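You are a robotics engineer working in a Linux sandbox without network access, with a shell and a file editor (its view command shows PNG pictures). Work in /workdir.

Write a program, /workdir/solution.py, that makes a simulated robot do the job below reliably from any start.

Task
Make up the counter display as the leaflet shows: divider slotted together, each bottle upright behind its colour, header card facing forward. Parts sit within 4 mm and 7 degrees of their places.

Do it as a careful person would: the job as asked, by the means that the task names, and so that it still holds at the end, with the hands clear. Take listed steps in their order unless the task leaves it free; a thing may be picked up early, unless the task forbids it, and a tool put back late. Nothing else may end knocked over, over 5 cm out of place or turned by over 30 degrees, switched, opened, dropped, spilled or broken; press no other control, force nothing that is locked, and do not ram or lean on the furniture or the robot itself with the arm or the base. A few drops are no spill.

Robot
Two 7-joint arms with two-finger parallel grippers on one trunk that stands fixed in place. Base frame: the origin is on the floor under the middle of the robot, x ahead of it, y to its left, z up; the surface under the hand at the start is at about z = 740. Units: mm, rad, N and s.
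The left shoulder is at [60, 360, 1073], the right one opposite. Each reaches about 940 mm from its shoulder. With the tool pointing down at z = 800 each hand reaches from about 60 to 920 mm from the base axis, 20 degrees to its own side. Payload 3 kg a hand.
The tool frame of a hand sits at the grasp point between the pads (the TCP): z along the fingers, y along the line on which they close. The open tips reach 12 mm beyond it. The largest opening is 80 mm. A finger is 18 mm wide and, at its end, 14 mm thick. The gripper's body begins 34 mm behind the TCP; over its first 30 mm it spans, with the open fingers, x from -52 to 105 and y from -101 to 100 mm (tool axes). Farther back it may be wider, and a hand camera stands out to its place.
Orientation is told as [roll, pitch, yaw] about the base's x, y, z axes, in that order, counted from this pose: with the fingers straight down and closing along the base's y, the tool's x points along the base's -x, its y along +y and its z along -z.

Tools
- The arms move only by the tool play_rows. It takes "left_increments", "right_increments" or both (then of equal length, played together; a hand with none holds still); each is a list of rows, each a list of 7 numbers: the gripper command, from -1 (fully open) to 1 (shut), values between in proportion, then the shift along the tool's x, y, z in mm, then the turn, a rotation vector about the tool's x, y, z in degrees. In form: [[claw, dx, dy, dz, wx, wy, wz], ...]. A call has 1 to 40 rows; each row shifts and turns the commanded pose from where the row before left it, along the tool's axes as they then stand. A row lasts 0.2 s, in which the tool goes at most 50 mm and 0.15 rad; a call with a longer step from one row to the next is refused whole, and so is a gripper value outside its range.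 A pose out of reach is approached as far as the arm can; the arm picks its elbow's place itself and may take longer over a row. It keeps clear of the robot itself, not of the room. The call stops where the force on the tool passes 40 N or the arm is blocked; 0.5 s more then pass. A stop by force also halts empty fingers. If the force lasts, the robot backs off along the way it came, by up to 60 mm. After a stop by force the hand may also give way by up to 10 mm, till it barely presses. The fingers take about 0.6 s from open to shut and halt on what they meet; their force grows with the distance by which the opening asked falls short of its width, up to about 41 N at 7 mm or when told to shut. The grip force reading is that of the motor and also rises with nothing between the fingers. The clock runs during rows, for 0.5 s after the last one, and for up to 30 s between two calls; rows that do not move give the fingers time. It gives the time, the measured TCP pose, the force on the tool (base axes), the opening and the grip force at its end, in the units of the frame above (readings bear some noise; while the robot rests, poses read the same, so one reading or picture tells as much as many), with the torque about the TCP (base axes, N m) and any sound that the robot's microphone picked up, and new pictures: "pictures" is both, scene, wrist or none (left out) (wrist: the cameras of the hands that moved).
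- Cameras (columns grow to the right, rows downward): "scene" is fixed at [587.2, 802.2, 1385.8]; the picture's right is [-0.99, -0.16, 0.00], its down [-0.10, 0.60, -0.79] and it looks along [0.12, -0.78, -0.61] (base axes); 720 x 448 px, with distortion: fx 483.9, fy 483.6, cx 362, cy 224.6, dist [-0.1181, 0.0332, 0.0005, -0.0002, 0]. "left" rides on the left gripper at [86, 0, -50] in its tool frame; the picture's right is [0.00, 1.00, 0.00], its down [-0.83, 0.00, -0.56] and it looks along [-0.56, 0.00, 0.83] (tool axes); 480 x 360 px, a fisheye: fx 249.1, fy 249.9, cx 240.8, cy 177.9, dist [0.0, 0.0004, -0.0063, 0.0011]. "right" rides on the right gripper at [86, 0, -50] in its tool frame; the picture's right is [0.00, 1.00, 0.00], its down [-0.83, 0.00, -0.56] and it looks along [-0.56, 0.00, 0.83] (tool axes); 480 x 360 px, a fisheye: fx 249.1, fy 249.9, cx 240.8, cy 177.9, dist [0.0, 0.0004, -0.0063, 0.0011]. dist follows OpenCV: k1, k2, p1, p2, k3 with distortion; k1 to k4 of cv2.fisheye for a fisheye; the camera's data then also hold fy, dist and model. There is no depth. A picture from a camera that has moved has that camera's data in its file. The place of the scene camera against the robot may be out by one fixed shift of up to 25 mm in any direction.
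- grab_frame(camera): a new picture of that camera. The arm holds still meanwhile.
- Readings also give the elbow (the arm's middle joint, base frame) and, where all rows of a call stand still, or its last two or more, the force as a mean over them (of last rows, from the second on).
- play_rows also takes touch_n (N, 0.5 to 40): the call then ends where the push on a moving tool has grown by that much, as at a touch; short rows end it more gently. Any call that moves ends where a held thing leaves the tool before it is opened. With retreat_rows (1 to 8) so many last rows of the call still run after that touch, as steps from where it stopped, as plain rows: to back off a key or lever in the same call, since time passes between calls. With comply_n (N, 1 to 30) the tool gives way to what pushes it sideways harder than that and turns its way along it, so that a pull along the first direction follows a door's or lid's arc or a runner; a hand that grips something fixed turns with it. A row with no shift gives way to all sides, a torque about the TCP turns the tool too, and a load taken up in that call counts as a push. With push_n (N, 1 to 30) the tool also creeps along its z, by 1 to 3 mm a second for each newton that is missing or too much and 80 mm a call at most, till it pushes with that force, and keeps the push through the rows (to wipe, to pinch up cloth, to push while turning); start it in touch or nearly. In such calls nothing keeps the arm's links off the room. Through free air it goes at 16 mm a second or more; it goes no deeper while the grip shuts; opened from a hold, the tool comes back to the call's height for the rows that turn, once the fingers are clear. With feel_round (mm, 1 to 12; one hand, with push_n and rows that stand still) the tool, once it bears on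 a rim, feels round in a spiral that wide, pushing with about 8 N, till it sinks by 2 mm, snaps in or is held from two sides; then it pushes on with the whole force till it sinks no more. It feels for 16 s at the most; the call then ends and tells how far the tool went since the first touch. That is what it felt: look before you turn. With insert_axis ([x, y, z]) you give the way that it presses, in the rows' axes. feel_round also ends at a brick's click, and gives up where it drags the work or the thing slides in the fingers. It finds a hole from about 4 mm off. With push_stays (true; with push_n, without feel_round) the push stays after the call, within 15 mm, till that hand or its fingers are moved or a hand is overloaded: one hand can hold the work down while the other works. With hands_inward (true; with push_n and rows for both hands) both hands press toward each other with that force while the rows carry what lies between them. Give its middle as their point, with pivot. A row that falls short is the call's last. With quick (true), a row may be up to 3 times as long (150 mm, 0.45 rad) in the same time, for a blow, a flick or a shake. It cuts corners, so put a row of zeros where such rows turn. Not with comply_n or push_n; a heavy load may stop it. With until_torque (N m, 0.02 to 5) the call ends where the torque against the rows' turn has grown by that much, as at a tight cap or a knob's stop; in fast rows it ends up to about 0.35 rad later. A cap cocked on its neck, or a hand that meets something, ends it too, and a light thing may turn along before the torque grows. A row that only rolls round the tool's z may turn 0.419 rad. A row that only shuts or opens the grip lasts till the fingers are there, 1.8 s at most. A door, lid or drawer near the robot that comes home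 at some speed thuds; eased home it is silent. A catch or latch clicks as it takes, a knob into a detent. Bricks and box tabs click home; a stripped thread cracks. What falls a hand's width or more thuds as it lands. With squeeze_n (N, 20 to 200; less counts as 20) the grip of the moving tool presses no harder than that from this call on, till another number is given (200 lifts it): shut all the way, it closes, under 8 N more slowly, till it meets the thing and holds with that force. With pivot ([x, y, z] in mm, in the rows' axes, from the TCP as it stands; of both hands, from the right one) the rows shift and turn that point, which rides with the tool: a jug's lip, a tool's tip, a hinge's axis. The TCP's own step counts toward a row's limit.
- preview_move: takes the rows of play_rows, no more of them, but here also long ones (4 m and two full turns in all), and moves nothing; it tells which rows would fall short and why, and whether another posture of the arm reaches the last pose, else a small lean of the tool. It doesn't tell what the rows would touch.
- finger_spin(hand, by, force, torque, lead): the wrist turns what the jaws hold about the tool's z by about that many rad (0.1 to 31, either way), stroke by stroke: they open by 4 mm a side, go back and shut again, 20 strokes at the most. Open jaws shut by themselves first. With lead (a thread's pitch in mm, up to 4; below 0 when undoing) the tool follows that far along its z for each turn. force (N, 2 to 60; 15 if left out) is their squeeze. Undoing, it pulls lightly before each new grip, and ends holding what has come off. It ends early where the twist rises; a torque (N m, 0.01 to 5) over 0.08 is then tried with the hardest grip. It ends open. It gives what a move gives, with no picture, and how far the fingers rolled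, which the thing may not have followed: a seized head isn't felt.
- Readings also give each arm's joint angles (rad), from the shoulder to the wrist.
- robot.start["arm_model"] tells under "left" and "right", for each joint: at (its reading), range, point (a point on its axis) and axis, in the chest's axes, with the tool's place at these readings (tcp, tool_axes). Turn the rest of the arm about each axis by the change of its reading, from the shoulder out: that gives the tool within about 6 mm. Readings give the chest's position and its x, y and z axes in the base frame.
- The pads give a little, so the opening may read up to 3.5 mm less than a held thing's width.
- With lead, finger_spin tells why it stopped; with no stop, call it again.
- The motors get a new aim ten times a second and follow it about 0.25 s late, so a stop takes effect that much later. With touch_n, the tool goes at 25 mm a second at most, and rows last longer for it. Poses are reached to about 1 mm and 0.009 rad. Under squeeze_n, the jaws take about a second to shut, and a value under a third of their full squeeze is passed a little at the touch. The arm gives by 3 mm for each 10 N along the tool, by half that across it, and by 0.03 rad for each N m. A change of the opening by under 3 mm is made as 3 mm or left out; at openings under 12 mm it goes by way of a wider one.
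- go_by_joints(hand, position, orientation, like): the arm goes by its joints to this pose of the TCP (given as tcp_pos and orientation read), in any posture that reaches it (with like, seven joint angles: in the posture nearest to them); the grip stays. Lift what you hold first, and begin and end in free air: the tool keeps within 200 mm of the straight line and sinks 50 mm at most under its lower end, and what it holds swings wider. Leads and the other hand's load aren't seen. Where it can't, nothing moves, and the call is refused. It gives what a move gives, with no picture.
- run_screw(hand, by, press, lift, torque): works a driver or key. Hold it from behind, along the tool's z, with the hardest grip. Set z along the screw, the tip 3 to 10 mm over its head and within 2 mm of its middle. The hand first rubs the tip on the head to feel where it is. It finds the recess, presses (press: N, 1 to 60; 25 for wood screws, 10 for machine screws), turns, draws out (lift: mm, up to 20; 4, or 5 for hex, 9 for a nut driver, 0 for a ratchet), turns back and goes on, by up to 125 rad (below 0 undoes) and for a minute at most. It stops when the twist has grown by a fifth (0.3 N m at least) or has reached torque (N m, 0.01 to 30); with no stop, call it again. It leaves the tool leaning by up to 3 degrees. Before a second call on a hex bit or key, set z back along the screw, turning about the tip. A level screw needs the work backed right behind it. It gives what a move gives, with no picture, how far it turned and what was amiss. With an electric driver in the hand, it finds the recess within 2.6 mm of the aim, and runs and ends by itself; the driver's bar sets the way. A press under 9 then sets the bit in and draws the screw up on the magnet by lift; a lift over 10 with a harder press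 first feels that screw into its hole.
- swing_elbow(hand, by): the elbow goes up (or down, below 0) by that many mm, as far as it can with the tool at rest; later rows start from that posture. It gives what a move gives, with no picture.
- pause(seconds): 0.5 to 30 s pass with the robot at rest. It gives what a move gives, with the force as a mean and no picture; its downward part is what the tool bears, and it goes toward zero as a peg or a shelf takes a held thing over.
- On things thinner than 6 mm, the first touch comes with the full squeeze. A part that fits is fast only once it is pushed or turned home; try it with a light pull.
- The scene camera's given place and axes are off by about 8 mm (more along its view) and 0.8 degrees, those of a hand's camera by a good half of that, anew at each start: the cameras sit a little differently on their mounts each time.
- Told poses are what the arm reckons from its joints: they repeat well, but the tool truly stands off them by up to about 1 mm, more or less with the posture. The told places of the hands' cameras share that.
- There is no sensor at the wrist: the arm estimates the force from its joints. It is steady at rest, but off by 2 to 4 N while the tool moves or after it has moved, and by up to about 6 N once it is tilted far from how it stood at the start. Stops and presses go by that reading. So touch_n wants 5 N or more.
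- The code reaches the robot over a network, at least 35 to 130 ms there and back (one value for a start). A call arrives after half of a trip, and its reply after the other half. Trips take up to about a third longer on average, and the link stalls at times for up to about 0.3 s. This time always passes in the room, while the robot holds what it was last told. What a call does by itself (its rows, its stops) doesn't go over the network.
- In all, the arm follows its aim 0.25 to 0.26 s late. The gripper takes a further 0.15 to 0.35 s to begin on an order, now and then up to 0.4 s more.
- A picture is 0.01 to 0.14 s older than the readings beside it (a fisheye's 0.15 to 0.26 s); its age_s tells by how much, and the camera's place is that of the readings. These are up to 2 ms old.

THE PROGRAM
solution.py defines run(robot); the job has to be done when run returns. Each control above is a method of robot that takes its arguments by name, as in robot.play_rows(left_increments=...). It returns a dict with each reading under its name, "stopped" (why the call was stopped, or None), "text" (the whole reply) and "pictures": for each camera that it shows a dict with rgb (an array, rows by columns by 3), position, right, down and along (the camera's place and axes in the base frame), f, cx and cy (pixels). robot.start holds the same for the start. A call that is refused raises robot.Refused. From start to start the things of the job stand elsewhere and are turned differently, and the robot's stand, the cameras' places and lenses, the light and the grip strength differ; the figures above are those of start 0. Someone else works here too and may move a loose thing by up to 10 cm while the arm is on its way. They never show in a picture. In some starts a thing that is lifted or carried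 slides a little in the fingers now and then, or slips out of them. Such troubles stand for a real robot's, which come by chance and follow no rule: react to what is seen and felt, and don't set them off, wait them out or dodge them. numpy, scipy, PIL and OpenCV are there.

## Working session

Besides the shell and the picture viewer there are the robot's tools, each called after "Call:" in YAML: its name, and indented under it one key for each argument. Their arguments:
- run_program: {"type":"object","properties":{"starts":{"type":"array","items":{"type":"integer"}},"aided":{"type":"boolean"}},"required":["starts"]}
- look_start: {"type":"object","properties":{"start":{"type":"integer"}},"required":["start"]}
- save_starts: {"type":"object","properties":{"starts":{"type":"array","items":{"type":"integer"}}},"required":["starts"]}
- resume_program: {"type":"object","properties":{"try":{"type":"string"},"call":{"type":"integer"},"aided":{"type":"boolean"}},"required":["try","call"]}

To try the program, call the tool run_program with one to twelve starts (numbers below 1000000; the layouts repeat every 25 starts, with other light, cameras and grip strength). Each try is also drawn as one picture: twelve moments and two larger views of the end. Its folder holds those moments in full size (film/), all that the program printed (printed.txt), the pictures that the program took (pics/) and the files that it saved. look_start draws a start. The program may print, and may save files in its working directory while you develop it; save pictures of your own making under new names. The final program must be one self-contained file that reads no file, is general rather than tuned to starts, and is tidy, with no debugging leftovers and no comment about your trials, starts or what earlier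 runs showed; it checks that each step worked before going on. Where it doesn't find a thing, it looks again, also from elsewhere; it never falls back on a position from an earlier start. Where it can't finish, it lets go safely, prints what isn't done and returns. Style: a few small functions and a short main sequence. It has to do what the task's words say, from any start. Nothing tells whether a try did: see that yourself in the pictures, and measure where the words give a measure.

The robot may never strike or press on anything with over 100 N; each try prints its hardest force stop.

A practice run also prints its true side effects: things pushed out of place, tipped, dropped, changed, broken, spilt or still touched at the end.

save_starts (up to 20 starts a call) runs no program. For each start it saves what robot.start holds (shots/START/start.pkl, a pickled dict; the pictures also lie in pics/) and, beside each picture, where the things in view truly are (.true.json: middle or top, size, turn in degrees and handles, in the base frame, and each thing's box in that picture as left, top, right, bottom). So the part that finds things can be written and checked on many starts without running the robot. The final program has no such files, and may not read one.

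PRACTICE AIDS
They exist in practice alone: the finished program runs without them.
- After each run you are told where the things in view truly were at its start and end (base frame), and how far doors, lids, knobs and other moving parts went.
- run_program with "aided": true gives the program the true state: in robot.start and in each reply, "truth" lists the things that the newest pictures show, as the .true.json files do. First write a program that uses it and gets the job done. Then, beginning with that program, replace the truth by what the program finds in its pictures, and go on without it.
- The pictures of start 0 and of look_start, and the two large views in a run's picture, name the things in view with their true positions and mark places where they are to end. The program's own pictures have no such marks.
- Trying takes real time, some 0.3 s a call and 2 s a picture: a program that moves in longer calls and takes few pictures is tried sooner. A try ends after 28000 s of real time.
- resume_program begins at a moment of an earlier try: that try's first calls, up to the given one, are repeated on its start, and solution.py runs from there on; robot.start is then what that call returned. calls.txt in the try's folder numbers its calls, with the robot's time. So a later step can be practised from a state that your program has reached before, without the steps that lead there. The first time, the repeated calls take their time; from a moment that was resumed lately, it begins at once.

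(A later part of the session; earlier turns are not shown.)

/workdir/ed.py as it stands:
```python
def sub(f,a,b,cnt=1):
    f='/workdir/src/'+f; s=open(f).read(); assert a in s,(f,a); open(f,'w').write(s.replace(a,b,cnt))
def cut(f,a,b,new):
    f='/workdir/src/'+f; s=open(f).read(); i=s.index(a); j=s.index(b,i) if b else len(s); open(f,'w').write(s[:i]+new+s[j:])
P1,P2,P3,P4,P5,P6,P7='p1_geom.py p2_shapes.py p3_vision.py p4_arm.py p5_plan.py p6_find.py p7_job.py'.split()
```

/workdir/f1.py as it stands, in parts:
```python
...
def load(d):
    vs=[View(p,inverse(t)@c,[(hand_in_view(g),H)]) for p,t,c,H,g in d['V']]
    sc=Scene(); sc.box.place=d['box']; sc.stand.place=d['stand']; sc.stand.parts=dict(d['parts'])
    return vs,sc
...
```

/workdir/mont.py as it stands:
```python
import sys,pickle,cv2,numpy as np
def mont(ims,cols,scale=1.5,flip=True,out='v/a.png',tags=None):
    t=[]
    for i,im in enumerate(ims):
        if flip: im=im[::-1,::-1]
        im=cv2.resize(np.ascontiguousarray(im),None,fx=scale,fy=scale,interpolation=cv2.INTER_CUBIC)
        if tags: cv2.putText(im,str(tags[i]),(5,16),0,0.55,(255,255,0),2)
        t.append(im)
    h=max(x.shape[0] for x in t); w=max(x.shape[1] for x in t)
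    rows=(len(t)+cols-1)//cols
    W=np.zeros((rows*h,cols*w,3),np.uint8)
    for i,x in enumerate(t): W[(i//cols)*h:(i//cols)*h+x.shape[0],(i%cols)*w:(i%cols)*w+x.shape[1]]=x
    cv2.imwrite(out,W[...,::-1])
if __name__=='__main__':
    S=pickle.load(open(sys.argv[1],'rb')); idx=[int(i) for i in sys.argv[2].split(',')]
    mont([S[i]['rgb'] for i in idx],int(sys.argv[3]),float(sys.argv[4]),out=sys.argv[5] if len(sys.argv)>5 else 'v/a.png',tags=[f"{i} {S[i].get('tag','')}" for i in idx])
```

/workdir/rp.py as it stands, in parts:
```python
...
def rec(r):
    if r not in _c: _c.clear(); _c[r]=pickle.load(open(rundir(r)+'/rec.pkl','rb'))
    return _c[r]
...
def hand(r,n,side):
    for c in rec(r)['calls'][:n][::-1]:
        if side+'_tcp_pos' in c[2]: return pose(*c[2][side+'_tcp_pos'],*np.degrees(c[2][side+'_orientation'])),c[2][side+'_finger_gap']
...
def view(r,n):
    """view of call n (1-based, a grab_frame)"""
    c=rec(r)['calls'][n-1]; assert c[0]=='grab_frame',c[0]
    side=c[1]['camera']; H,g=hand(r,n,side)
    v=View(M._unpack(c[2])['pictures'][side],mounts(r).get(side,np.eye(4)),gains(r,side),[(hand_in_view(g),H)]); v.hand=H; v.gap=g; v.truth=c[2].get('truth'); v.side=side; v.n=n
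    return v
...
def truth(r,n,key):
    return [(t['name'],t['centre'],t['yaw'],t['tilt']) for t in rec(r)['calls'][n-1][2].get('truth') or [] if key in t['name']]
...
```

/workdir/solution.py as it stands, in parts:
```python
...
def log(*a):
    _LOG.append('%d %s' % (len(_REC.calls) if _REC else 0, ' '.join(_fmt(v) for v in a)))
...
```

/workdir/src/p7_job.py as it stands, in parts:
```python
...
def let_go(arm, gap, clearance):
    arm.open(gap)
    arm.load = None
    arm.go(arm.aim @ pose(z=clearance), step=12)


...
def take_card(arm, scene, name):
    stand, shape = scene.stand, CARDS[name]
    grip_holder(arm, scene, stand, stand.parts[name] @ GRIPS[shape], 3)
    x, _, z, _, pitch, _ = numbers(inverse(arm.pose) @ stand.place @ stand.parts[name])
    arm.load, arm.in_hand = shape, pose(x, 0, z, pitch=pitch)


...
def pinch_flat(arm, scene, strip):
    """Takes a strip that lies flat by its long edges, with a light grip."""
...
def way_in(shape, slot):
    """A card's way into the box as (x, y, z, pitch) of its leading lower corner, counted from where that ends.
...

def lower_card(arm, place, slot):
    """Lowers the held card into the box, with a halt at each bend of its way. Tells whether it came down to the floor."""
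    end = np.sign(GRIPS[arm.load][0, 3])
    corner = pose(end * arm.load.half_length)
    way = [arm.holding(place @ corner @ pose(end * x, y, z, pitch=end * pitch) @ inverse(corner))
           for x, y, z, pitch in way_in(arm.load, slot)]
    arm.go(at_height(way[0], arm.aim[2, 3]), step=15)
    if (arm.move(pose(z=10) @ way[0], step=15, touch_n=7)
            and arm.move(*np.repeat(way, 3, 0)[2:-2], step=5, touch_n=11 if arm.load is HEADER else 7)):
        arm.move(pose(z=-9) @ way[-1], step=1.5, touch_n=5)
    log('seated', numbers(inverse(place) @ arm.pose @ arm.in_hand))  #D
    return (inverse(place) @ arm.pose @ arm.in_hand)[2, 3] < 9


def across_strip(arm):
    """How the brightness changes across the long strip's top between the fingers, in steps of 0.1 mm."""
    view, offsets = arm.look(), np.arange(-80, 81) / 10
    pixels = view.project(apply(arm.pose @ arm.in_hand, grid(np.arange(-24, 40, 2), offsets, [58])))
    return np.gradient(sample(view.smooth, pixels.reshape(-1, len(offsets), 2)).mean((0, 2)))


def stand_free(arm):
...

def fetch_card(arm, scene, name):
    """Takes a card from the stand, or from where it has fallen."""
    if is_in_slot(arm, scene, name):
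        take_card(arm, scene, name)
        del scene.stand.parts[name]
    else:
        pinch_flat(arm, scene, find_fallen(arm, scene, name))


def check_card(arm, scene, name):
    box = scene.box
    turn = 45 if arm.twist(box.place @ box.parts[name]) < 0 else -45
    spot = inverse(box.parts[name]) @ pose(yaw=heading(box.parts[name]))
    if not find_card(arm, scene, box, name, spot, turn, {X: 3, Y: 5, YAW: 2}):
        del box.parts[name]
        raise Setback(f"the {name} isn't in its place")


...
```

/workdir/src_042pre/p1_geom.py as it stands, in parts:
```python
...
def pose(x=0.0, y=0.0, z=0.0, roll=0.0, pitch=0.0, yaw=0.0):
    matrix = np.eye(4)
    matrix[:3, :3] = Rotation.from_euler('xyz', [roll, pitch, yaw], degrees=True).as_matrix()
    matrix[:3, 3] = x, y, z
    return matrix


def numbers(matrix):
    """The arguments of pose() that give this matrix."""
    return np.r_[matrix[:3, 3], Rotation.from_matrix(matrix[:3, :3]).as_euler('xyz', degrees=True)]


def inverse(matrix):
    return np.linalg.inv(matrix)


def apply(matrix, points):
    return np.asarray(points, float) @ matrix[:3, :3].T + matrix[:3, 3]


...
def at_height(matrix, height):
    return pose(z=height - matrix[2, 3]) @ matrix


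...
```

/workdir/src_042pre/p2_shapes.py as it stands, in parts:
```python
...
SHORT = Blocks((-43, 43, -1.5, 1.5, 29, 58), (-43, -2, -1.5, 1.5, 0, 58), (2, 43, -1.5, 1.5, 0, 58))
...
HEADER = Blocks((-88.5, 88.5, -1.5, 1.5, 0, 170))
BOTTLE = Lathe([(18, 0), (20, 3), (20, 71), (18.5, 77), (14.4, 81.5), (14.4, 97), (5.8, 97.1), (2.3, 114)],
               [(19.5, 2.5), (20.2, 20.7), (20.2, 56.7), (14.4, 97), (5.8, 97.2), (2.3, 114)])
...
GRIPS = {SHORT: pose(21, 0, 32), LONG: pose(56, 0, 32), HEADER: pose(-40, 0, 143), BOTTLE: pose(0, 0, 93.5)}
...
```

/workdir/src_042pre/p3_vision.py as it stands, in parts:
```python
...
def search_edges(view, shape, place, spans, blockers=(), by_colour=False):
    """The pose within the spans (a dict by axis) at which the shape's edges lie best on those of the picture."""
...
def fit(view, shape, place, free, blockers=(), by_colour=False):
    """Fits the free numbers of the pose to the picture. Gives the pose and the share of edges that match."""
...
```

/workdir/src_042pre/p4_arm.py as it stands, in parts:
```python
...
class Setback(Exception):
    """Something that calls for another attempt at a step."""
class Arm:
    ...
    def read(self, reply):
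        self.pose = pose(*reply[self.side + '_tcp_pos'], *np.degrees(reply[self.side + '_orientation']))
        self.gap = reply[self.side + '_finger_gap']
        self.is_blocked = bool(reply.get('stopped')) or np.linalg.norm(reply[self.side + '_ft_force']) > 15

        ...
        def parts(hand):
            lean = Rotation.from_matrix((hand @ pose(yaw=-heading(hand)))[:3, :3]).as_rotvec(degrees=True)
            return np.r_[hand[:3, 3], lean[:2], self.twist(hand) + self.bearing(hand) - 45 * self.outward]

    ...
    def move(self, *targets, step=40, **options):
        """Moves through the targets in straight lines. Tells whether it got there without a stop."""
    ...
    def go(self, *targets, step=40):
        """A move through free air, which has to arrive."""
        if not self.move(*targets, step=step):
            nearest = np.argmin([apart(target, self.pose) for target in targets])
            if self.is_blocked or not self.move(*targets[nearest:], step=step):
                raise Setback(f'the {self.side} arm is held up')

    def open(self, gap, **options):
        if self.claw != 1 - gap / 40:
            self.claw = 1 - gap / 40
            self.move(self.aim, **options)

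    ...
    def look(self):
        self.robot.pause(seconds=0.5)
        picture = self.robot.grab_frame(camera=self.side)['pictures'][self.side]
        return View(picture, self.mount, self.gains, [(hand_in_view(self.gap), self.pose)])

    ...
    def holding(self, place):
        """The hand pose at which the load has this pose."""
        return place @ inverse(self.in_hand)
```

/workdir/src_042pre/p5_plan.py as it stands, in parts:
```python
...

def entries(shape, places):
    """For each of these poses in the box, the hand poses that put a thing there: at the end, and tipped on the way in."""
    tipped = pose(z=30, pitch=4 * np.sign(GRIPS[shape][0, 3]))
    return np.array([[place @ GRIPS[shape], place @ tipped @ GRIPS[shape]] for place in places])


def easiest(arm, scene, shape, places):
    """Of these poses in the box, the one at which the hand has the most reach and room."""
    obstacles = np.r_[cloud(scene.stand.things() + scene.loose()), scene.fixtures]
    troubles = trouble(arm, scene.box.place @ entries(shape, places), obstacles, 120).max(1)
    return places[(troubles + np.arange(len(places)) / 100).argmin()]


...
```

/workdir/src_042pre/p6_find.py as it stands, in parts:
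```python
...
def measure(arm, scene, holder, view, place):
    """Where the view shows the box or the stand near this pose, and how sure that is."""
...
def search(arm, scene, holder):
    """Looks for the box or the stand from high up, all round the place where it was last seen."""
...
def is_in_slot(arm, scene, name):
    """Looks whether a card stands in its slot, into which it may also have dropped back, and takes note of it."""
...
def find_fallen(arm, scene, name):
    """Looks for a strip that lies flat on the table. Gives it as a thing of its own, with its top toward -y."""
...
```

```bash
cd /workdir && cat rp.py | head -90; ls runs/042_start204 runs/042_start204/film; W=190 ./lg 042_start205 186 208 all
```

```text
"""offline replay helpers"""
import sys,glob,pickle,types,numpy as np,cv2
from mont import mont
def module(src=None):
    src=src or ''.join(open(f).read() for f in sorted(glob.glob('/workdir/'+__import__('os').environ.get('SRC','src')+'/p*.py')))+open('/workdir/harness.txt').read()+'_REPLAY=None\n'
    m=types.ModuleType('sol'); exec(compile(src,'sol','exec'),m.__dict__); return m
M=module()
globals().update({k:v for k,v in M.__dict__.items() if not k.startswith('__')})
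def rundir(r): return sorted(glob.glob(f'/workdir/runs/{r}*'))[0]
_c={}
def rec(r):
    if r not in _c: _c.clear(); _c[r]=pickle.load(open(rundir(r)+'/rec.pkl','rb'))
    return _c[r]
def mounts(r):
    out=[]
    for l in open(rundir(r)+'/log.txt'):
        if ' mount [' in l: out.append(pose(*map(float,l.split('[')[1].split(']')[0].split())))
    return dict(zip(('right','left'),out))
def hand(r,n,side):
    for c in rec(r)['calls'][:n][::-1]:
        if side+'_tcp_pos' in c[2]: return pose(*c[2][side+'_tcp_pos'],*np.degrees(c[2][side+'_orientation'])),c[2][side+'_finger_gap']
_g={}
def gains(r,side):
    if (r,side) not in _g: _g[r,side]=white_balance(M._unpack(rec(r)['start'])['pictures'][side]['rgb'])
    return _g[r,side]
def view(r,n):
    """view of call n (1-based, a grab_frame)"""
    c=rec(r)['calls'][n-1]; assert c[0]=='grab_frame',c[0]
    side=c[1]['camera']; H,g=hand(r,n,side)
    v=View(M._unpack(c[2])['pictures'][side],mounts(r).get(side,np.eye(4)),gains(r,side),[(hand_in_view(g),H)]); v.hand=H; v.gap=g; v.truth=c[2].get('truth'); v.side=side; v.n=n
    return v
def frames(r,a=0,b=9999): return [i+1 for i,c in enumerate(rec(r)['calls']) if c[0]=='grab_frame' and a<=i+1<=b]
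def overlay(v,items,scale=3,crop=True,blockers=(),pad=15,draw=True):
    im=cv2.resize(v.rgb.clip(0,255).astype(np.uint8),None,fx=scale,fy=scale,interpolation=cv2.INTER_CUBIC); al=[]
    for k,(sh,pl) in enumerate(items):
        p,_=v.outline(sh,pl,blockers)
        if not len(p): continue
        uv=(v.project(apply(pl,p))+0.5)*scale-0.5; al.append(uv)
        if draw:
          for u in uv: cv2.circle(im,(int(u[0]*16),int(u[1]*16)),16,[(255,0,0),(0,255,255),(255,0,255)][k%3],-1,cv2.LINE_AA,4)
    if crop and al:
        al=np.concatenate(al); a=np.maximum(al.min(0)-pad*scale,0).astype(int); b=(al.max(0)+pad*scale).astype(int); im=im[a[1]:b[1],a[0]:b[0]]
    return im
def show(r,ns,cols=3,scale=1,crop=None):
    ims=[view(r,n).rgb.clip(0,255).astype(np.uint8) for n in ns]
    if crop: ims=[im[crop[1]:crop[3],crop[0]:crop[2]] for im in ims]
    mont(ims,cols,scale,True,'/workdir/v/a.png',ns)
def truth(r,n,key):
    return [(t['name'],t['centre'],t['yaw'],t['tilt']) for t in rec(r)['calls'][n-1][2].get('truth') or [] if key in t['name']]
if __name__=='__main__':
    a=sys.argv; ns=[int(x) for x in a[2].split(',')] if '-' not in a[2] else frames(a[1],*map(int,a[2].split('-')))
    show(a[1],ns,int(a[3]) if len(a)>3 else 3,float(a[4]) if len(a)>4 else 1,list(map(int,a[5].split(','))) if len(a)>5 else None)
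def state(r,n):
    """(left,right,scene) of the run's own program after n calls, recast into the current code's classes"""
    src=open(rundir(r)+'/solution.py').read(); m=module(src); old=rec(r); got={}
    f=m.make_up_display
    def g(l,rr,sc): got['s']=l,rr,sc; f(l,rr,sc)
    m.make_up_display=g; m._REC=m._Recorder(None,old,n)
    try: m._run(m._REC)
    except m._End: pass
    l,rr,o=got['s']; sc=Scene()
    for a,b in((sc.box,o.box),(sc.stand,o.stand)): a.place,a.home,a.settled,a.parts=b.place,b.home,b.settled,b.parts
    sc.bottles=[Bottle(b.colour,b.place) for b in o.bottles]; sc.labels,sc.spots,sc.fixtures=o.labels,o.spots,o.fixtures
    return sc
runs/042_start204:
calls.txt
film
film.png
log.txt
pics
printed.txt
rec.pkl
solution.py

runs/042_start204/film:
00_0s.png
01_24s.png
02_74s.png
03_108s.png
04_136s.png
05_192s.png
06_243s.png
07_339s.png
08_420s.png
09_521s.png
10_717s.png
11_759s.png
186   l [623.8 116.6 815.3 0.1 0.0 -74.8] e [-0.5 -0.7 0.2 -0.2 -0.2 -0.1] g 22.30 F (-2.40 -1.40 -0.90) 
187   l [623.8 116.6 780.0 0.1 0.0 -74.8] e [0.1 -0.6 0.4 -0.2 -0.2 -0.1] g 22.30 F (-1.00 -1.40 -0.20) 
188   l [623.7 116.5 780.1 0.0 -0.0 -74.8] e [0.0 -0.7 -0.2 -0.1 -0.1 -0.1] g 2.90 F (-0.80 -0.60 0.40) 
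189   l [660.4 -84.4 901.9 0.0 -0.2 72.0] e [-0.4 0.5 0.2 -0.0 0.1 -0.4] g 2.90 F (-0.40 -1.00 0.60) 
191 confirm box [671.6 -49.0 -17.3] moved [-0.3 -0.4 0.7] 0.96
191 corner 1.10 -1.05 1.19 -0.49
191 looks right True
191 long [0.7 1.9 0.0 0.0 0.0 0.1] 0.64
192   l [668.7 -26.9 902.0 0.0 3.8 72.7] e [-0.1 0.0 0.1 0.0 0.2 -0.0] g 2.90 F (0.20 -2.30 0.60) 
193   l [668.7 -26.9 848.4 0.0 3.8 72.7] e [-0.1 0.8 -0.3 0.0 0.1 -0.1] g 2.90 F (-1.00 -0.60 0.80) 
194   l [677.2 -29.9 778.9 0.0 -0.2 72.7] e [-4.0 9.1 42.5 -0.0 4.1 -0.2] g 2.90 F (-0.50 -1.00 1.80) TOUCH 13
194 seated [-2.8 9.1 47.0 -0.0 4.1 -0.2]
195   l [667.3 -31.1 886.4 -0.0 3.9 72.6] e [-0.3 0.2 -0.5 -0.0 0.0 0.0] g 2.90 F (0.40 -0.70 -0.80) 
196   l [648.1 278.6 980.0 0.0 0.0 -51.3] e [0.3 -0.8 -0.1 0.1 0.1 0.4] g 2.90 F (0.20 -0.60 0.60) 
197   r swing [470.1 107.1 1000.0 0.0 -30.0 48.7] e [0.3 0.3 -0.5 -0.1 -0.1 -0.0] 
200   r swing [400.0 -500.0 1060.0 0.0 0.0 0.0] e [0.4 -0.2 0.2 0.1 0.0 -0.1] 
200 from side [-1.0 0.1 0.8] 0.86 near [-0.8 0.1 0.8] 0.87
201   l [660.7 -84.1 902.0 0.0 0.0 72.5] e [-0.5 0.6 0.1 0.1 0.0 0.1] g 2.90 F (0.40 1.00 1.00) 
203 confirm box [671.8 -49.3 -17.9] moved [0.3 -0.2 -0.6] 0.97
203 corner 1.20 -0.20 1.17 -0.48
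203 looks right True
203 long [0.4 -0.3 0.0 0.0 0.0 0.1] 0.41
204   l [669.3 -28.4 902.0 0.0 4.0 72.1] e [-1.3 0.5 -0.2 0.1 0.0 -0.2] g 2.90 F (-0.10 -2.30 0.80) 
205   l [669.3 -28.4 848.5 0.0 4.0 72.1] e [-0.9 0.3 0.1 0.0 -0.1 -0.3] g 2.90 F (-1.40 -0.80 1.20) 
206   l [677.9 -31.0 779.0 0.0 0.0 72.1] e [-0.5 0.3 0.7 0.1 0.1 -0.1] g 2.90 F (-0.40 -1.40 0.80) 
207   l [677.9 -31.0 770.0 0.0 0.0 72.1] e [-0.4 -0.1 8.6 0.1 0.1 -0.1] g 2.90 F (-0.60 -1.30 0.10) TOUCH 4
207 seated [1.7 -0.0 2.6 0.1 0.1 -0.1]
208   l [677.9 -31.4 778.6 0.1 0.1 72.0] e [-0.1 -0.0 -0.0 0.0 0.0 0.0] g 15.80 F (-0.50 -1.30 -0.10) 
```

View /workdir/runs/042_start204/film.png

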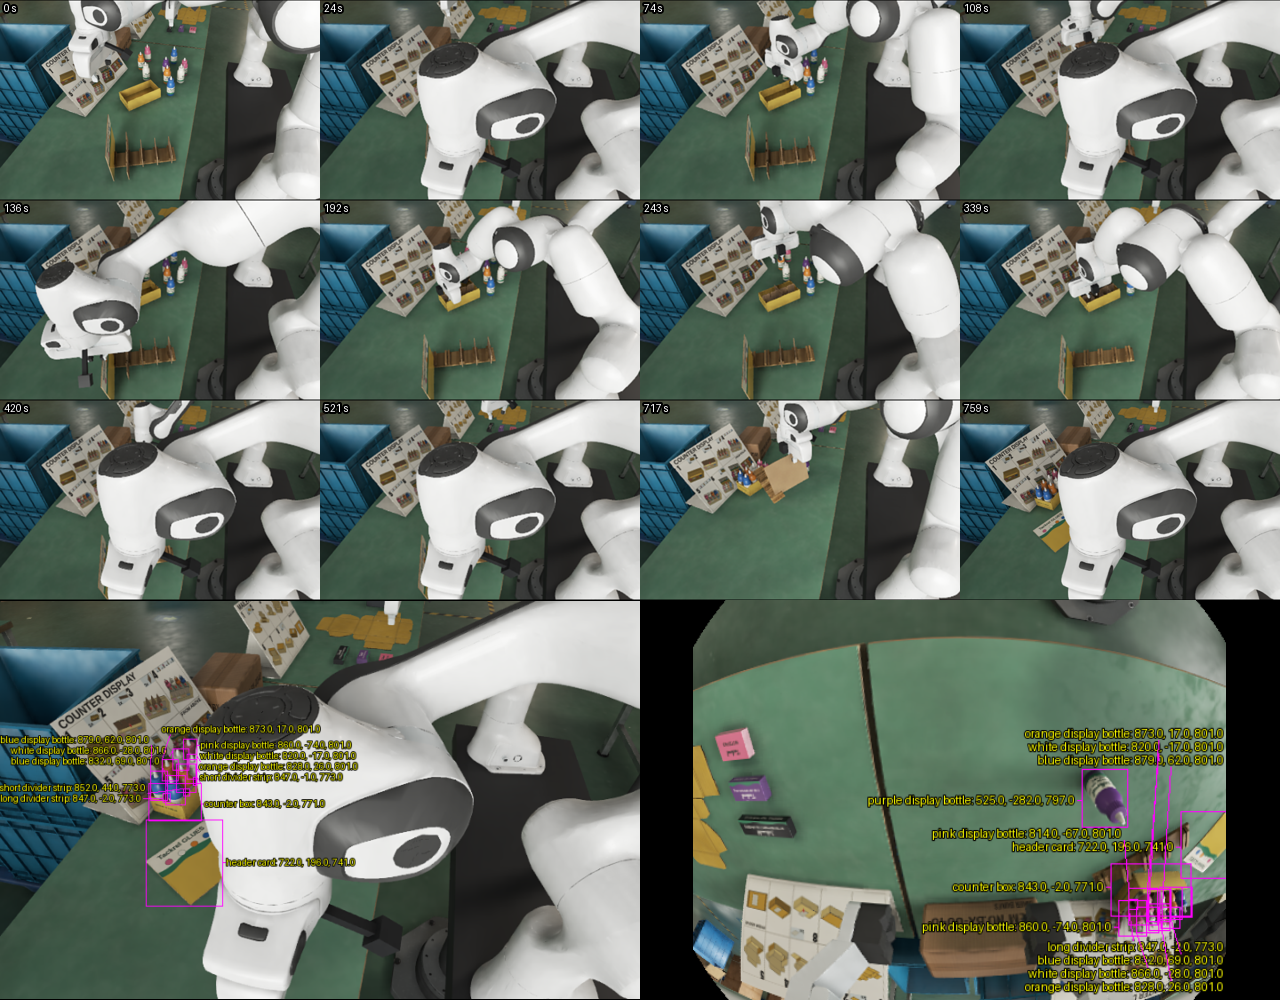

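```bash
cd /workdir && python - <<'E'
from rp import *
a=cv2.imread('runs/042_start204/film/10_717s.png')[...,::-1]; print(a.shape)
ims=[cv2.resize(a[0:270,180:540],(480,360))]+[view('042_start204',n).rgb.clip(0,255).astype(np.uint8) for n in (475,480,487,492,498)]
mont(ims,3,1,True,'v/a.png',[0,475,480,487,492,498])
E
grep -h "find_card header" runs/0[34]*/log.txt | awk '$4<-60 || $4 ~ /^\[-[6-9][0-9]/' | awk '{print $7}' | sort -n | uniq -c | awk '{printf "%s:%s ",$2,$1}'
```

```text
(400, 640, 3)
-2.5:1 -2.4:1 -2.2:2 -1.9:2 -1.7:1 -1.2:1 -1.1:1 -0.7:2 -0.6:1 -0.5:3 -0.4:2 -0.3:6 -0.2:1 -0.1:2 0.0:1 0.1:3 0.2:2 0.4:1 0.5:2 0.7:1 0.9:3 1.0:5 1.3:2 1.4:1 1.7:1 1.9:4 2.0:2 2.1:2 2.3:2 
```

View /workdir/v/a.png

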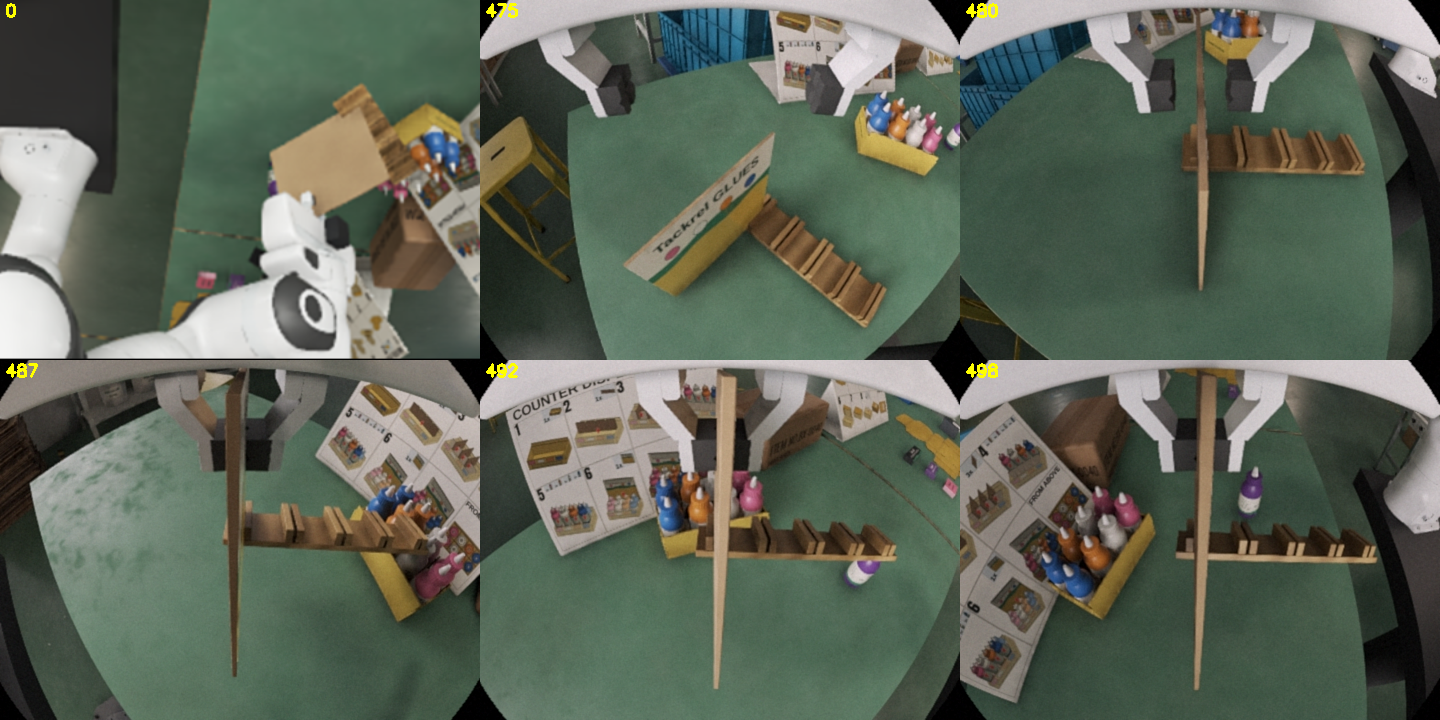

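```bash
cd /workdir && python - <<'E'
from rp import *
r='042_start205'
ns=[174,191,203,215]
ims=[cv2.resize(view(r,n).rgb.clip(0,255).astype(np.uint8)[60:340,60:420],None,fx=2,fy=2,interpolation=cv2.INTER_CUBIC) for n in ns]
mont(ims,2,1,True,'v/a.png',ns)
E
grep -h -A4 " long \[" runs/03[5-7]*/log.txt runs/042*/log.txt | grep -e " long \[" -e seated | awk '/ long /{l=$3" "$4" "$NF} /seated/{print l, "|", $3,$4,$5}' | sort -k2,2n | awk '{if ($7+0>5 || $2+0>1.5 || $2+0<-1.5 || $3<0.55) print}'
```

```text
[0.9 -0.9 0.46 | [1.4 0.1 16.3
[0.6 0.4 0.90 | [2.1 9.5 44.3
[0.3 0.6 0.88 | [3.6 0.5 23.0
[-0.3 0.8 0.85 | [3.3 -0.1 24.1
[-0.1 0.9 0.59 | [0.5 -0.3 23.3
[0.4 1.7 0.67 | [1.9 0.4 25.8
[0.7 1.9 0.64 | [-2.8 9.1 47.0
```

View /workdir/v/a.png

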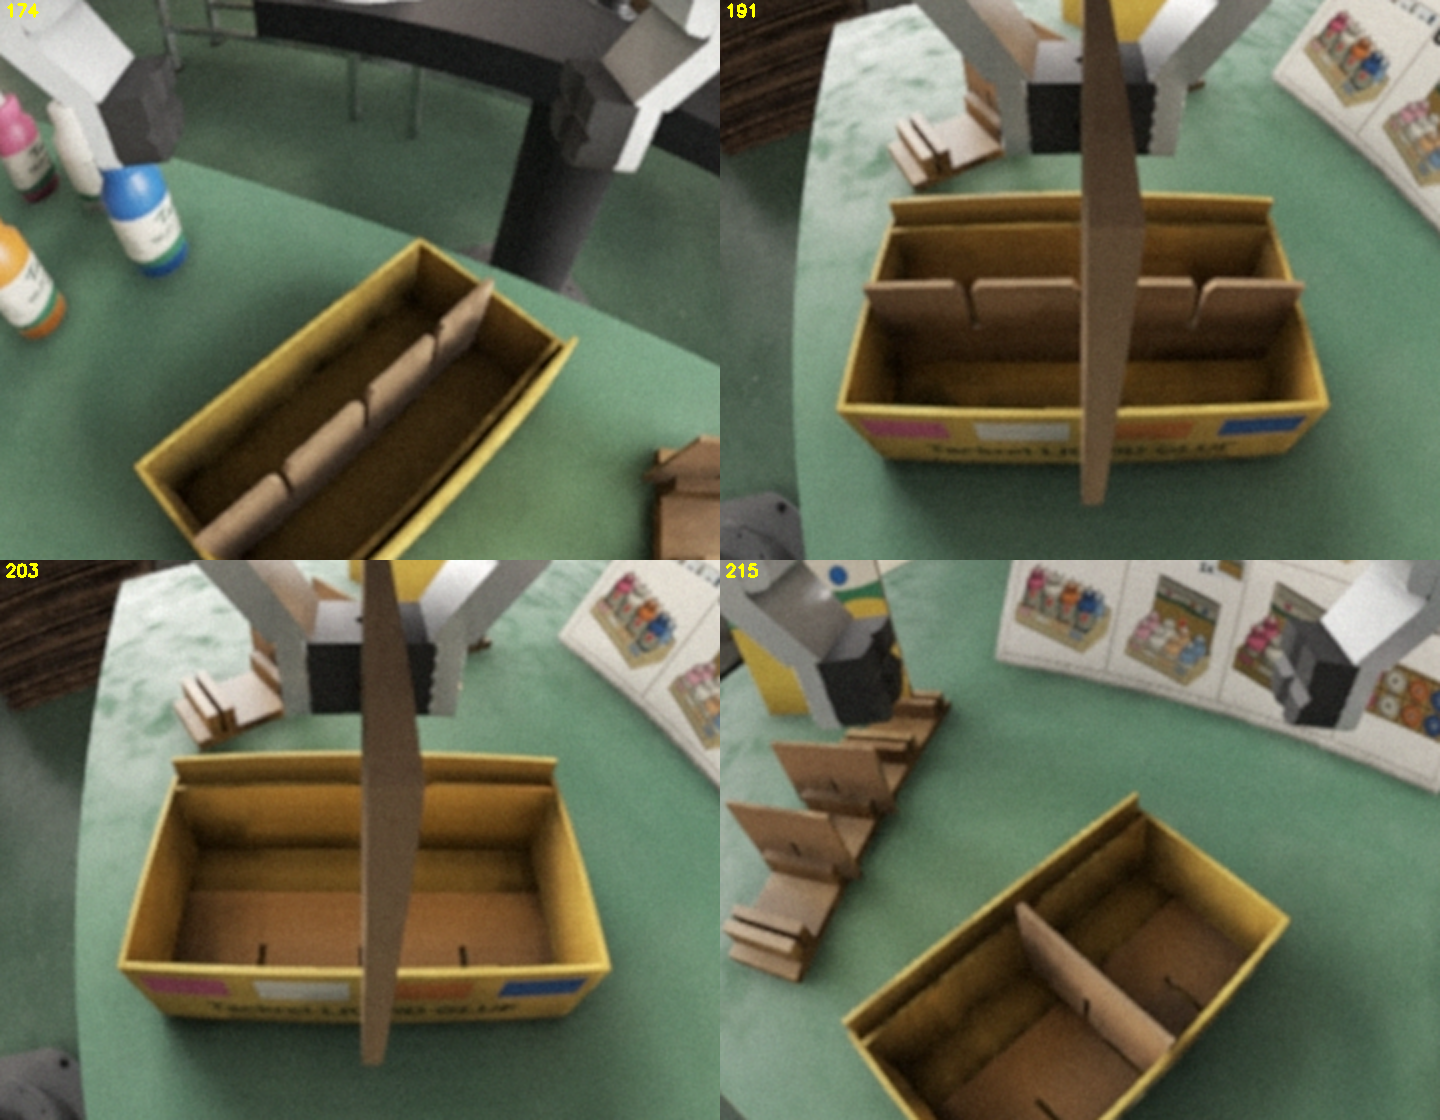

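```bash
cd /workdir && cat > t54.py <<'E'
import glob,re,numpy as np
rows=[]
for f in sorted(glob.glob('runs/03[1-9]*/log.txt')+glob.glob('runs/04*/log.txt')):
    name=None;lg=None;cor=None
    for l in open(f):
        m=re.search(r'find_card (.*) \[',l)
        if m: name=m.group(1)
        if ' long [' in l: lg=l.split('[')[1].split()[:2]+[l.split()[-1]]
        if ' corner ' in l and 'no c' not in l: cor=l.split()[2:4]
        if 'bottle' in l: lg=None
        if ' seated ' in l and lg:
            v=[float(x) for x in l.split('[')[1].split(']')[0].split()]
            rows.append((f[5:-8],l.split()[0],name,lg,cor,v)); lg=None
print(len(rows), sum(r[2]=='short strip 1' for r in rows))
for r in rows:
    if r[5][2]>2 : print(*r)
for k in '123':
    y=np.array([[float(x) for x in r[3]] for r in rows if r[2]=='short strip '+k]); print(k,len(y),y.mean(0),y.std(0),np.sort(y[:,2])[:8])
E
python t54.py
```

```text
138 52
031_start3 194 short strip 1 ['0.6', '0.5', '0.63'] ['-1.00', '0.76'] [3.4, 10.1, 40.1, 0.3, 0.4, 0.1]
031_start3 207 short strip 1 ['1.1', '0.2', '0.61'] ['-0.80', '0.73'] [2.5, 9.2, 39.6, 0.1, 0.4, 0.1]
031_start3 220 short strip 1 ['0.9', '0.2', '0.66'] ['0.60', '0.71'] [2.9, 8.9, 39.8, -0.1, 0.2, 0.3]
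031_start3 233 short strip 1 ['0.6', '0.1', '0.59'] ['-0.00', '0.67'] [-1.8, 8.1, 54.6, -0.1, 4.1, -0.1]
031_start7 250 short strip 3 ['-0.1', '0.6', '0.62'] ['-1.70', '0.83'] [1.7, 0.5, 23.8, 0.3, 0.1, 0.1]
037_start28 169 short strip 1 ['0.4', '1.7', '0.67'] ['-0.30', '0.15'] [1.9, 0.4, 25.8, 0.2, 0.1, -0.0]
037_start35 226 short strip 3 ['-0.1', '0.9', '0.59'] ['1.20', '1.35'] [0.5, -0.3, 23.3, 0.0, 0.3, 0.1]
040_start40 168 short strip 1 ['-0.2', '3.9', '0.77'] ['0.90', '0.48'] [-2.0, 9.0, 47.3, 0.1, 3.9, 0.1]
040_start40 181 short strip 1 ['0.8', '-1.9', '0.47'] ['-0.00', '1.10'] [1.0, -0.1, 2.6, -0.2, 0.0, 0.3]
041_start40 226 short strip 3 ['-0.1', '0.2', '0.72'] ['1.00', '-0.00'] [2.5, -0.5, 15.9, 0.0, -0.1, -0.1]
042_start203 237 short strip 3 ['0.3', '0.6', '0.88'] ['-0.30', '-0.10'] [3.6, 0.5, 23.0, -0.1, 0.1, 0.0]
042_start205 194 short strip 1 ['0.7', '1.9', '0.64'] ['1.10', '-1.05'] [-2.8, 9.1, 47.0, -0.0, 4.1, -0.2]
042_start205 207 short strip 1 ['0.4', '-0.3', '0.41'] ['1.20', '-0.20'] [1.7, -0.0, 2.6, 0.1, 0.1, -0.1]
042_start205 237 short strip 2 ['0.9', '-0.9', '0.46'] ['-0.10', '-0.00'] [1.4, 0.1, 16.3, 0.1, -0.1, -0.1]
042_start206 191 short strip 1 ['-0.3', '0.8', '0.85'] ['1.50', '-0.80'] [3.3, -0.1, 24.1, 0.1, -0.0, -0.1]
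042_start206 232 short strip 2 ['0.6', '0.4', '0.90'] ['3.00', '-1.10'] [2.1, 9.5, 44.3, 0.2, 0.4, -0.0]
1 52 [0.03461538 0.35192308 0.71557692] [0.49259307 1.08831033 0.09832078] [0.41 0.47 0.56 0.58 0.59 0.6  0.61 0.62]
2 42 [-0.11904762  0.03571429  0.73142857] [0.39835262 0.76588617 0.10502996] [0.46 0.49 0.56 0.59 0.59 0.61 0.63 0.64]
3 44 [0.27954545 0.08863636 0.72795455] [0.38646389 0.62019642 0.10452445] [0.54 0.55 0.57 0.59 0.59 0.6  0.61 0.61]
```

```bash
cd /workdir && W=150 ./lg 042_start206 500 510; W=150 ./lg 042_start206 732 743;  W=150 ./lg 042_start215 476 487; W=150 ./lg 042_start215 92 125; grep -h seated runs/042*/log.txt | awk '$5>2' 
```

```text
500   bottle pink [640.0 -166.3] 0.74 0.83
506 set down [664.7 -215.0 850.0 0.0 0.0 13.5]
510 SETBACK a bottle doesn't go in
733 bottle free [-0.7 -0.0 -0.0 0.4 0.3 0.0] 0.73
733 bottle_in_hand [-0.4 -0.6 -93.5 0.0 0.0 0.0] 0.70
736 confirm box [662.9 3.1 67.1] moved [-0.3 0.1 0.0] 0.93
736 bottle free [-0.7 1.6 0.6 0.2 0.8 0.0] 0.69
736 bottle_in_hand [0.2 0.9 -93.5 0.0 0.0 0.0] 0.64
739 confirm box [662.5 2.4 67.3] moved [-0.9 0.1 0.2] 0.75
739 bottle free [8.6 0.1 1.4 -0.3 -7.5 -0.0] 0.69
739 bottle_in_hand [8.8 1.0 -92.1 -0.3 -7.5 -0.0] 0.69
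739 set down [811.2 -154.5 832.5 0.3 7.5 -164.8]
743 SETBACK a bottle doesn't go in
480 bottle free [1.2 0.7 0.2 0.3 0.1 0.0] 0.61
480 bottle_in_hand [1.4 0.5 -93.5 0.0 0.0 0.0] 0.57
483 confirm box [610.5 -24.0 -138.6] moved [0.2 0.1 0.0] 0.98
483 bottle free [-13.6 -3.5 0.6 -0.3 7.8 -0.0] 0.60
483 bottle_in_hand [-12.2 -3.0 -92.9 -0.3 7.8 -0.0] 0.60
483 set down [535.4 -232.5 833.7 0.3 -7.8 -21.8]
487 SETBACK a bottle doesn't go in
93 confirm stand [689.7 172.0 -99.5] moved [-0.2 0.5 0.0] 0.72
93 find_card header [-0.3 109.1 8.0 1.9 0.0 0.0] 0.91
98 confirm stand [689.4 171.9 -99.3] moved [0.2 -0.3 0.1] 0.84
108 search stand [684.4 173.2 -100.0] 0.83
108 SETBACK the stand moved along with the header
112 confirm stand [687.2 172.8 -99.7] moved [-0.1 2.8 0.3] 0.73
112 find_card header [-80.1 109.4 6.1 -1.2 -3.3 0.5] 0.69
117 confirm stand [686.6 172.3 -99.7] moved [0.6 -0.5 0.1] 0.92
344 seated [0.0 -0.3 2.2 0.1 0.1 -0.3]
436 seated [0.7 0.3 3.5 -0.1 -0.1 0.1]
555 seated [-0.0 -0.3 5.1 -0.1 0.1 0.1]
237 seated [3.6 0.5 23.0 -0.1 0.1 0.0]
194 seated [-2.8 9.1 47.0 -0.0 4.1 -0.2]
207 seated [1.7 -0.0 2.6 0.1 0.1 -0.1]
237 seated [1.4 0.1 16.3 0.1 -0.1 -0.1]
191 seated [3.3 -0.1 24.1 0.1 -0.0 -0.1]
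232 seated [2.1 9.5 44.3 0.2 0.4 -0.0]
713 seated [-0.2 -0.1 5.7 0.0 -0.3 0.3]
766 seated [-0.4 0.1 2.6 -0.0 0.2 0.3]
```

```bash
cd /workdir && python - <<'E'
from ed import *
cut(P7,'def lower_card','def across_strip','''def lower_card(arm, place, slot):
    """Lowers the held card into the box, with a halt at each bend of its way. Tells whether it came down to the floor.

    A short strip leads with the corner that tilts the long one least, and leaves that upright if it has to come out again.
    """
    end = -1 if slot > 0.5 else np.sign(GRIPS[arm.load][0, 3])
    corner = pose(end * arm.load.half_length)
    way = [arm.holding(place @ corner @ pose(end * x, y, z, pitch=end * pitch) @ inverse(corner))
           for x, y, z, pitch in way_in(arm.load, end * slot)]
    arm.go(at_height(way[0], arm.aim[2, 3]), step=15)
    if (arm.move(pose(z=10) @ way[0], step=15, touch_n=7)
            and arm.move(*np.repeat(way, 3, 0)[2:-2], step=5, touch_n=11 if arm.load is HEADER else 7)):
        arm.move(pose(z=-9) @ way[-1], step=1.5, touch_n=5)
    log('seated', numbers(inverse(place) @ arm.pose @ arm.in_hand))  #D
    x, _, height = (inverse(place) @ arm.pose @ arm.in_hand)[:3, 3]
    if arm.load is SHORT and end * x < 0 and 42 < height < 53:
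        arm.go(way[1], step=2)
    return height < 9


''')
cut(P5,'def entries','def easiest','''def entries(shape, places):
    """For each of these poses in the box, the hand poses that put a thing there: at the end, and tipped on the way in."""
    pitch = 4 * np.sign(GRIPS[shape][0, 3])
    stages = pose(), pose(z=30, pitch=pitch), pose(z=30, pitch=-pitch * (shape is SHORT))
    return np.array([[place @ stage @ GRIPS[shape] for stage in stages] for place in places])


''')
cut(P7,'def fetch_card','def check_card','''def draw_out(arm, scene, name):
    """Stands the held card straight, so that it doesn't bind in its slot, and lifts it out. The stand has to stay behind."""
    stand, lift = scene.stand, pose(z=25)
    x, y, z, _, pitch, _ = numbers(stand.parts.pop(name))
    straight = arm.holding(stand.place @ pose(x, y, z, pitch=pitch))
    arm.go(straight, lift @ straight, step=8)
    view = arm.look()
    stayed, came = (measure(arm, scene, stand, view, place)[1] for place in (stand.place, lift @ stand.place))
    log('drawn', stayed, came)  #D
    if came > max(stayed, 0.55):
        arm.move(straight, step=4, touch_n=7)
        let_go(arm, 22, 35)
        raise Setback(f'the {name} is stuck in the stand')


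def fetch_card(arm, scene, name):
    """Takes a card from the stand, or from where it has fallen."""
    if is_in_slot(arm, scene, name):
        take_card(arm, scene, name)
        draw_out(arm, scene, name)
    else:
        pinch_flat(arm, scene, find_fallen(arm, scene, name))


''')
E
python - <<'E'
import sys; sys.path.insert(0,'/workdir')
from rp import *
for r,n in (('042_start215',483),('042_start206',739)):
    v=view(r,n); 
    ims=globals().setdefault('ims',[]); ims.append(cv2.resize(v.rgb.clip(0,255).astype(np.uint8)[20:260,120:360],None,fx=2,fy=2,interpolation=cv2.INTER_CUBIC))
    v=view(r,n-3); ims.append(cv2.resize(v.rgb.clip(0,255).astype(np.uint8)[20:260,120:360],None,fx=2,fy=2,interpolation=cv2.INTER_CUBIC))
mont(ims,4,0.75,True,'/workdir/v/a.png',[483,480,739,736])
E
```

```text
(no output)
```

View /workdir/v/a.png

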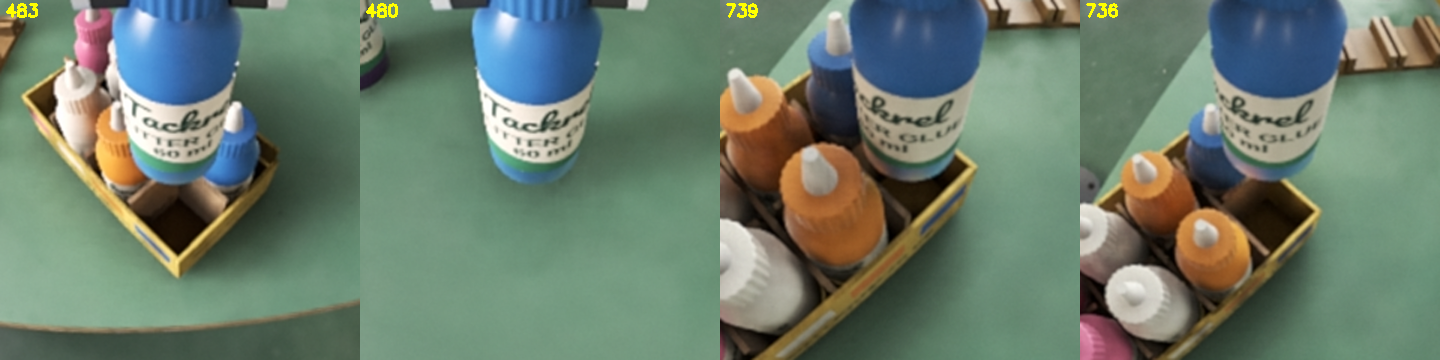

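```bash
cd /workdir && cat > t55.py <<'E'
import glob,re,sys,numpy as np
from rp import *
out=[]
for f in sorted(glob.glob('runs/03[5-9]*/log.txt')+glob.glob('runs/04*/log.txt')):
    L=open(f).read().split('\n'); r=f[5:-8]
    for i,l in enumerate(L):
        if ' bottle free ' in l:
            v=[float(x) for x in l.split('[')[1].split(']')[0].split()]
            out.append((r,int(l.split()[0]),v,float(l.split()[-1])))
p=np.array([o[2][4] for o in out]); print(len(out),np.histogram(np.abs(p),[0,1,2,3,4,5,6,7,10,20,90])[0])
ims=[];lab=[]
for r,n,v,q in out:
    if abs(v[4])>4.5:
        vw=view(r,n); held=vw.hand@inverse(GRIPS[BOTTLE])
        pl,q0=fit(vw,BOTTLE,search_edges(vw,BOTTLE,held,{X:3,Y:2,Z:4}),(X,Y,Z))
        print(r,n,v,q,'straight',numbers(inverse(held)@pl)[:3].round(1),round(q0,2),[ (t[3]) for t in truth(r,n,'bottle') if t[1][2]>830])
E
python t55.py
```

```text
762 [485 154  42  57  15   3   0   5   1   0]
037_start45 383 [-2.4, -0.1, -8.6, -0.1, 4.7, -0.0] 0.63 straight [ 1.6 -1.5  3.1] 0.56 []
037_start45 573 [6.4, 0.9, 0.1, 0.7, -5.1, -0.0] 0.68 straight [ 0.5 -1.3 -0.4] 0.63 []
040_start31 332 [-3.1, -0.2, -10.0, -0.4, 5.8, -0.0] 0.58 straight [ 0.7 -0.   0.6] 0.45 [0]
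040_start31 344 [-11.3, -2.7, -1.5, -0.3, 7.7, 0.0] 0.57 straight [-0.9 -1.3 -1.2] 0.56 [4]
040_start31 385 [9.0, -0.1, 1.8, 0.1, -8.6, -0.0] 0.65 straight [-0.  -0.7  0.9] 0.53 [1]
040_start31 429 [6.0, 0.2, 1.5, -0.6, -5.2, 0.0] 0.68 straight [-0.1 -1.4  0.7] 0.61 [1]
041_start29 434 [8.9, 0.3, 1.4, -0.0, -8.6, -0.0] 0.67 straight [-0.8  0.1 -0.1] 0.58 [0]
041_start39 436 [-21.3, 3.1, 9.0, 0.8, 13.2, 0.0] 0.5 straight [0.4 1.  3.6] 0.31 [5]
042_start206 420 [5.8, 2.8, 0.1, 0.1, -4.9, -0.0] 0.6 straight [0.2 0.7 0.2] 0.59 []
042_start206 739 [8.6, 0.1, 1.4, -0.3, -7.5, -0.0] 0.69 straight [-0.2  1.4  0.5] 0.57 []
042_start215 483 [-13.6, -3.5, 0.6, -0.3, 7.8, -0.0] 0.6 straight [ 1.1 -0.  -0.3] 0.47 []
```

```bash
cd /workdir && cat > t56.py <<'E'
import glob,pickle,numpy as np
from rp import *
from multiprocessing import Pool
def one(f):
    r=f[5:-8]; out=[]
    try: L=open(f).read().split('\n'); R=rec(r)
    except Exception: return out
    for l in L:
        if ' bottle_in_hand ' in l:
            n=int(l.split()[0]); c=R['calls'][n-1]
            H,g=hand(r,n,'right')
            for t in c[2].get('truth') or []:
                if 'bottle' in t['name']:
                    d=apply(inverse(H),t['centre'])
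                    if np.hypot(*d[:2])<20 and d[2]>-70: out.append((r,n,d.round(1),t['tilt'],g,l.split(' ',2)[2]))
    return out
with Pool(4) as p: res=sum(p.map(one,sorted(glob.glob('runs/0[234]*/log.txt'))),[])
print(len(res), np.bincount([int(x[3]) for x in res]))
for x in res:
    if x[3]>=3 or abs(x[2][2]+36.5)>3: print(*x)
E
python t56.py
```

```text
485 [202 269   8   0   2   1   0   0   1   0   2]
022_start3 370 [-10.1  -2.5 -44.6] 10 27.3 [0.9 -1.9 -93.5 -0.0 0.0 -0.0] 0.31 [-0.6 -0.6 -0.2 -0.5 0.7 -0.0] 0.32
022_start3 373 [ -9.8  -3.3 -44.3] 10 27.3 [1.3 -2.4 -93.5 -0.0 0.0 -0.0] 0.24 [-0.9 -0.6 0.9 -0.4 -0.0 0.0] 0.32
025_start10 327 [ -1.3  -0.9 -46.5] 2 26.2 [1.4 -2.0 -93.5 0.0 0.0 0.0] 0.53
025_start10 330 [ -1.   -1.1 -46.2] 2 26.2 [-0.9 -2.6 -93.5 -0.0 0.0 0.0] 0.46
025_start21 426 [ -0.6   0.6 -41.1] 0 26.2 [1.7 1.0 -93.5 -0.0 0.0 0.0] 0.59
025_start21 429 [  0.    0.9 -40.8] 0 26.2 [2.3 1.2 -93.5 -0.0 0.0 0.0] 0.40
025_start8 446 [-13.3  -4.6 -43.8] 8 26.2 [-29.1 0.6 -86.1 -0.4 16.1 -0.0] 0.33
025_start8 493 [  2.5  -0.  -39.9] 0 27.5 [-0.5 -1.1 -93.5 -0.0 0.0 0.0] 0.57
025_start8 496 [  1.3  -0.4 -39.8] 0 27.5 [-0.9 -0.7 -93.5 0.0 0.0 0.0] 0.62
040_start31 332 [  0.3  -0.5 -51.3] 1 26.0 [0.9 -0.0 -93.5 0.0 0.0 -0.0] 0.48
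040_start31 341 [ -3.5  -0.4 -51. ] 4 26.0 [-2.1 0.1 -93.5 0.0 0.0 -0.0] 0.54
040_start31 344 [ -3.5  -0.4 -51.3] 4 26.0 [-13.5 -2.6 -95.0 -0.3 7.7 0.0] 0.57
041_start39 436 [-11.4   1.9 -55. ] 5 9.0 [-19.1 4.3 -84.5 0.8 13.2 0.0] 0.50
```

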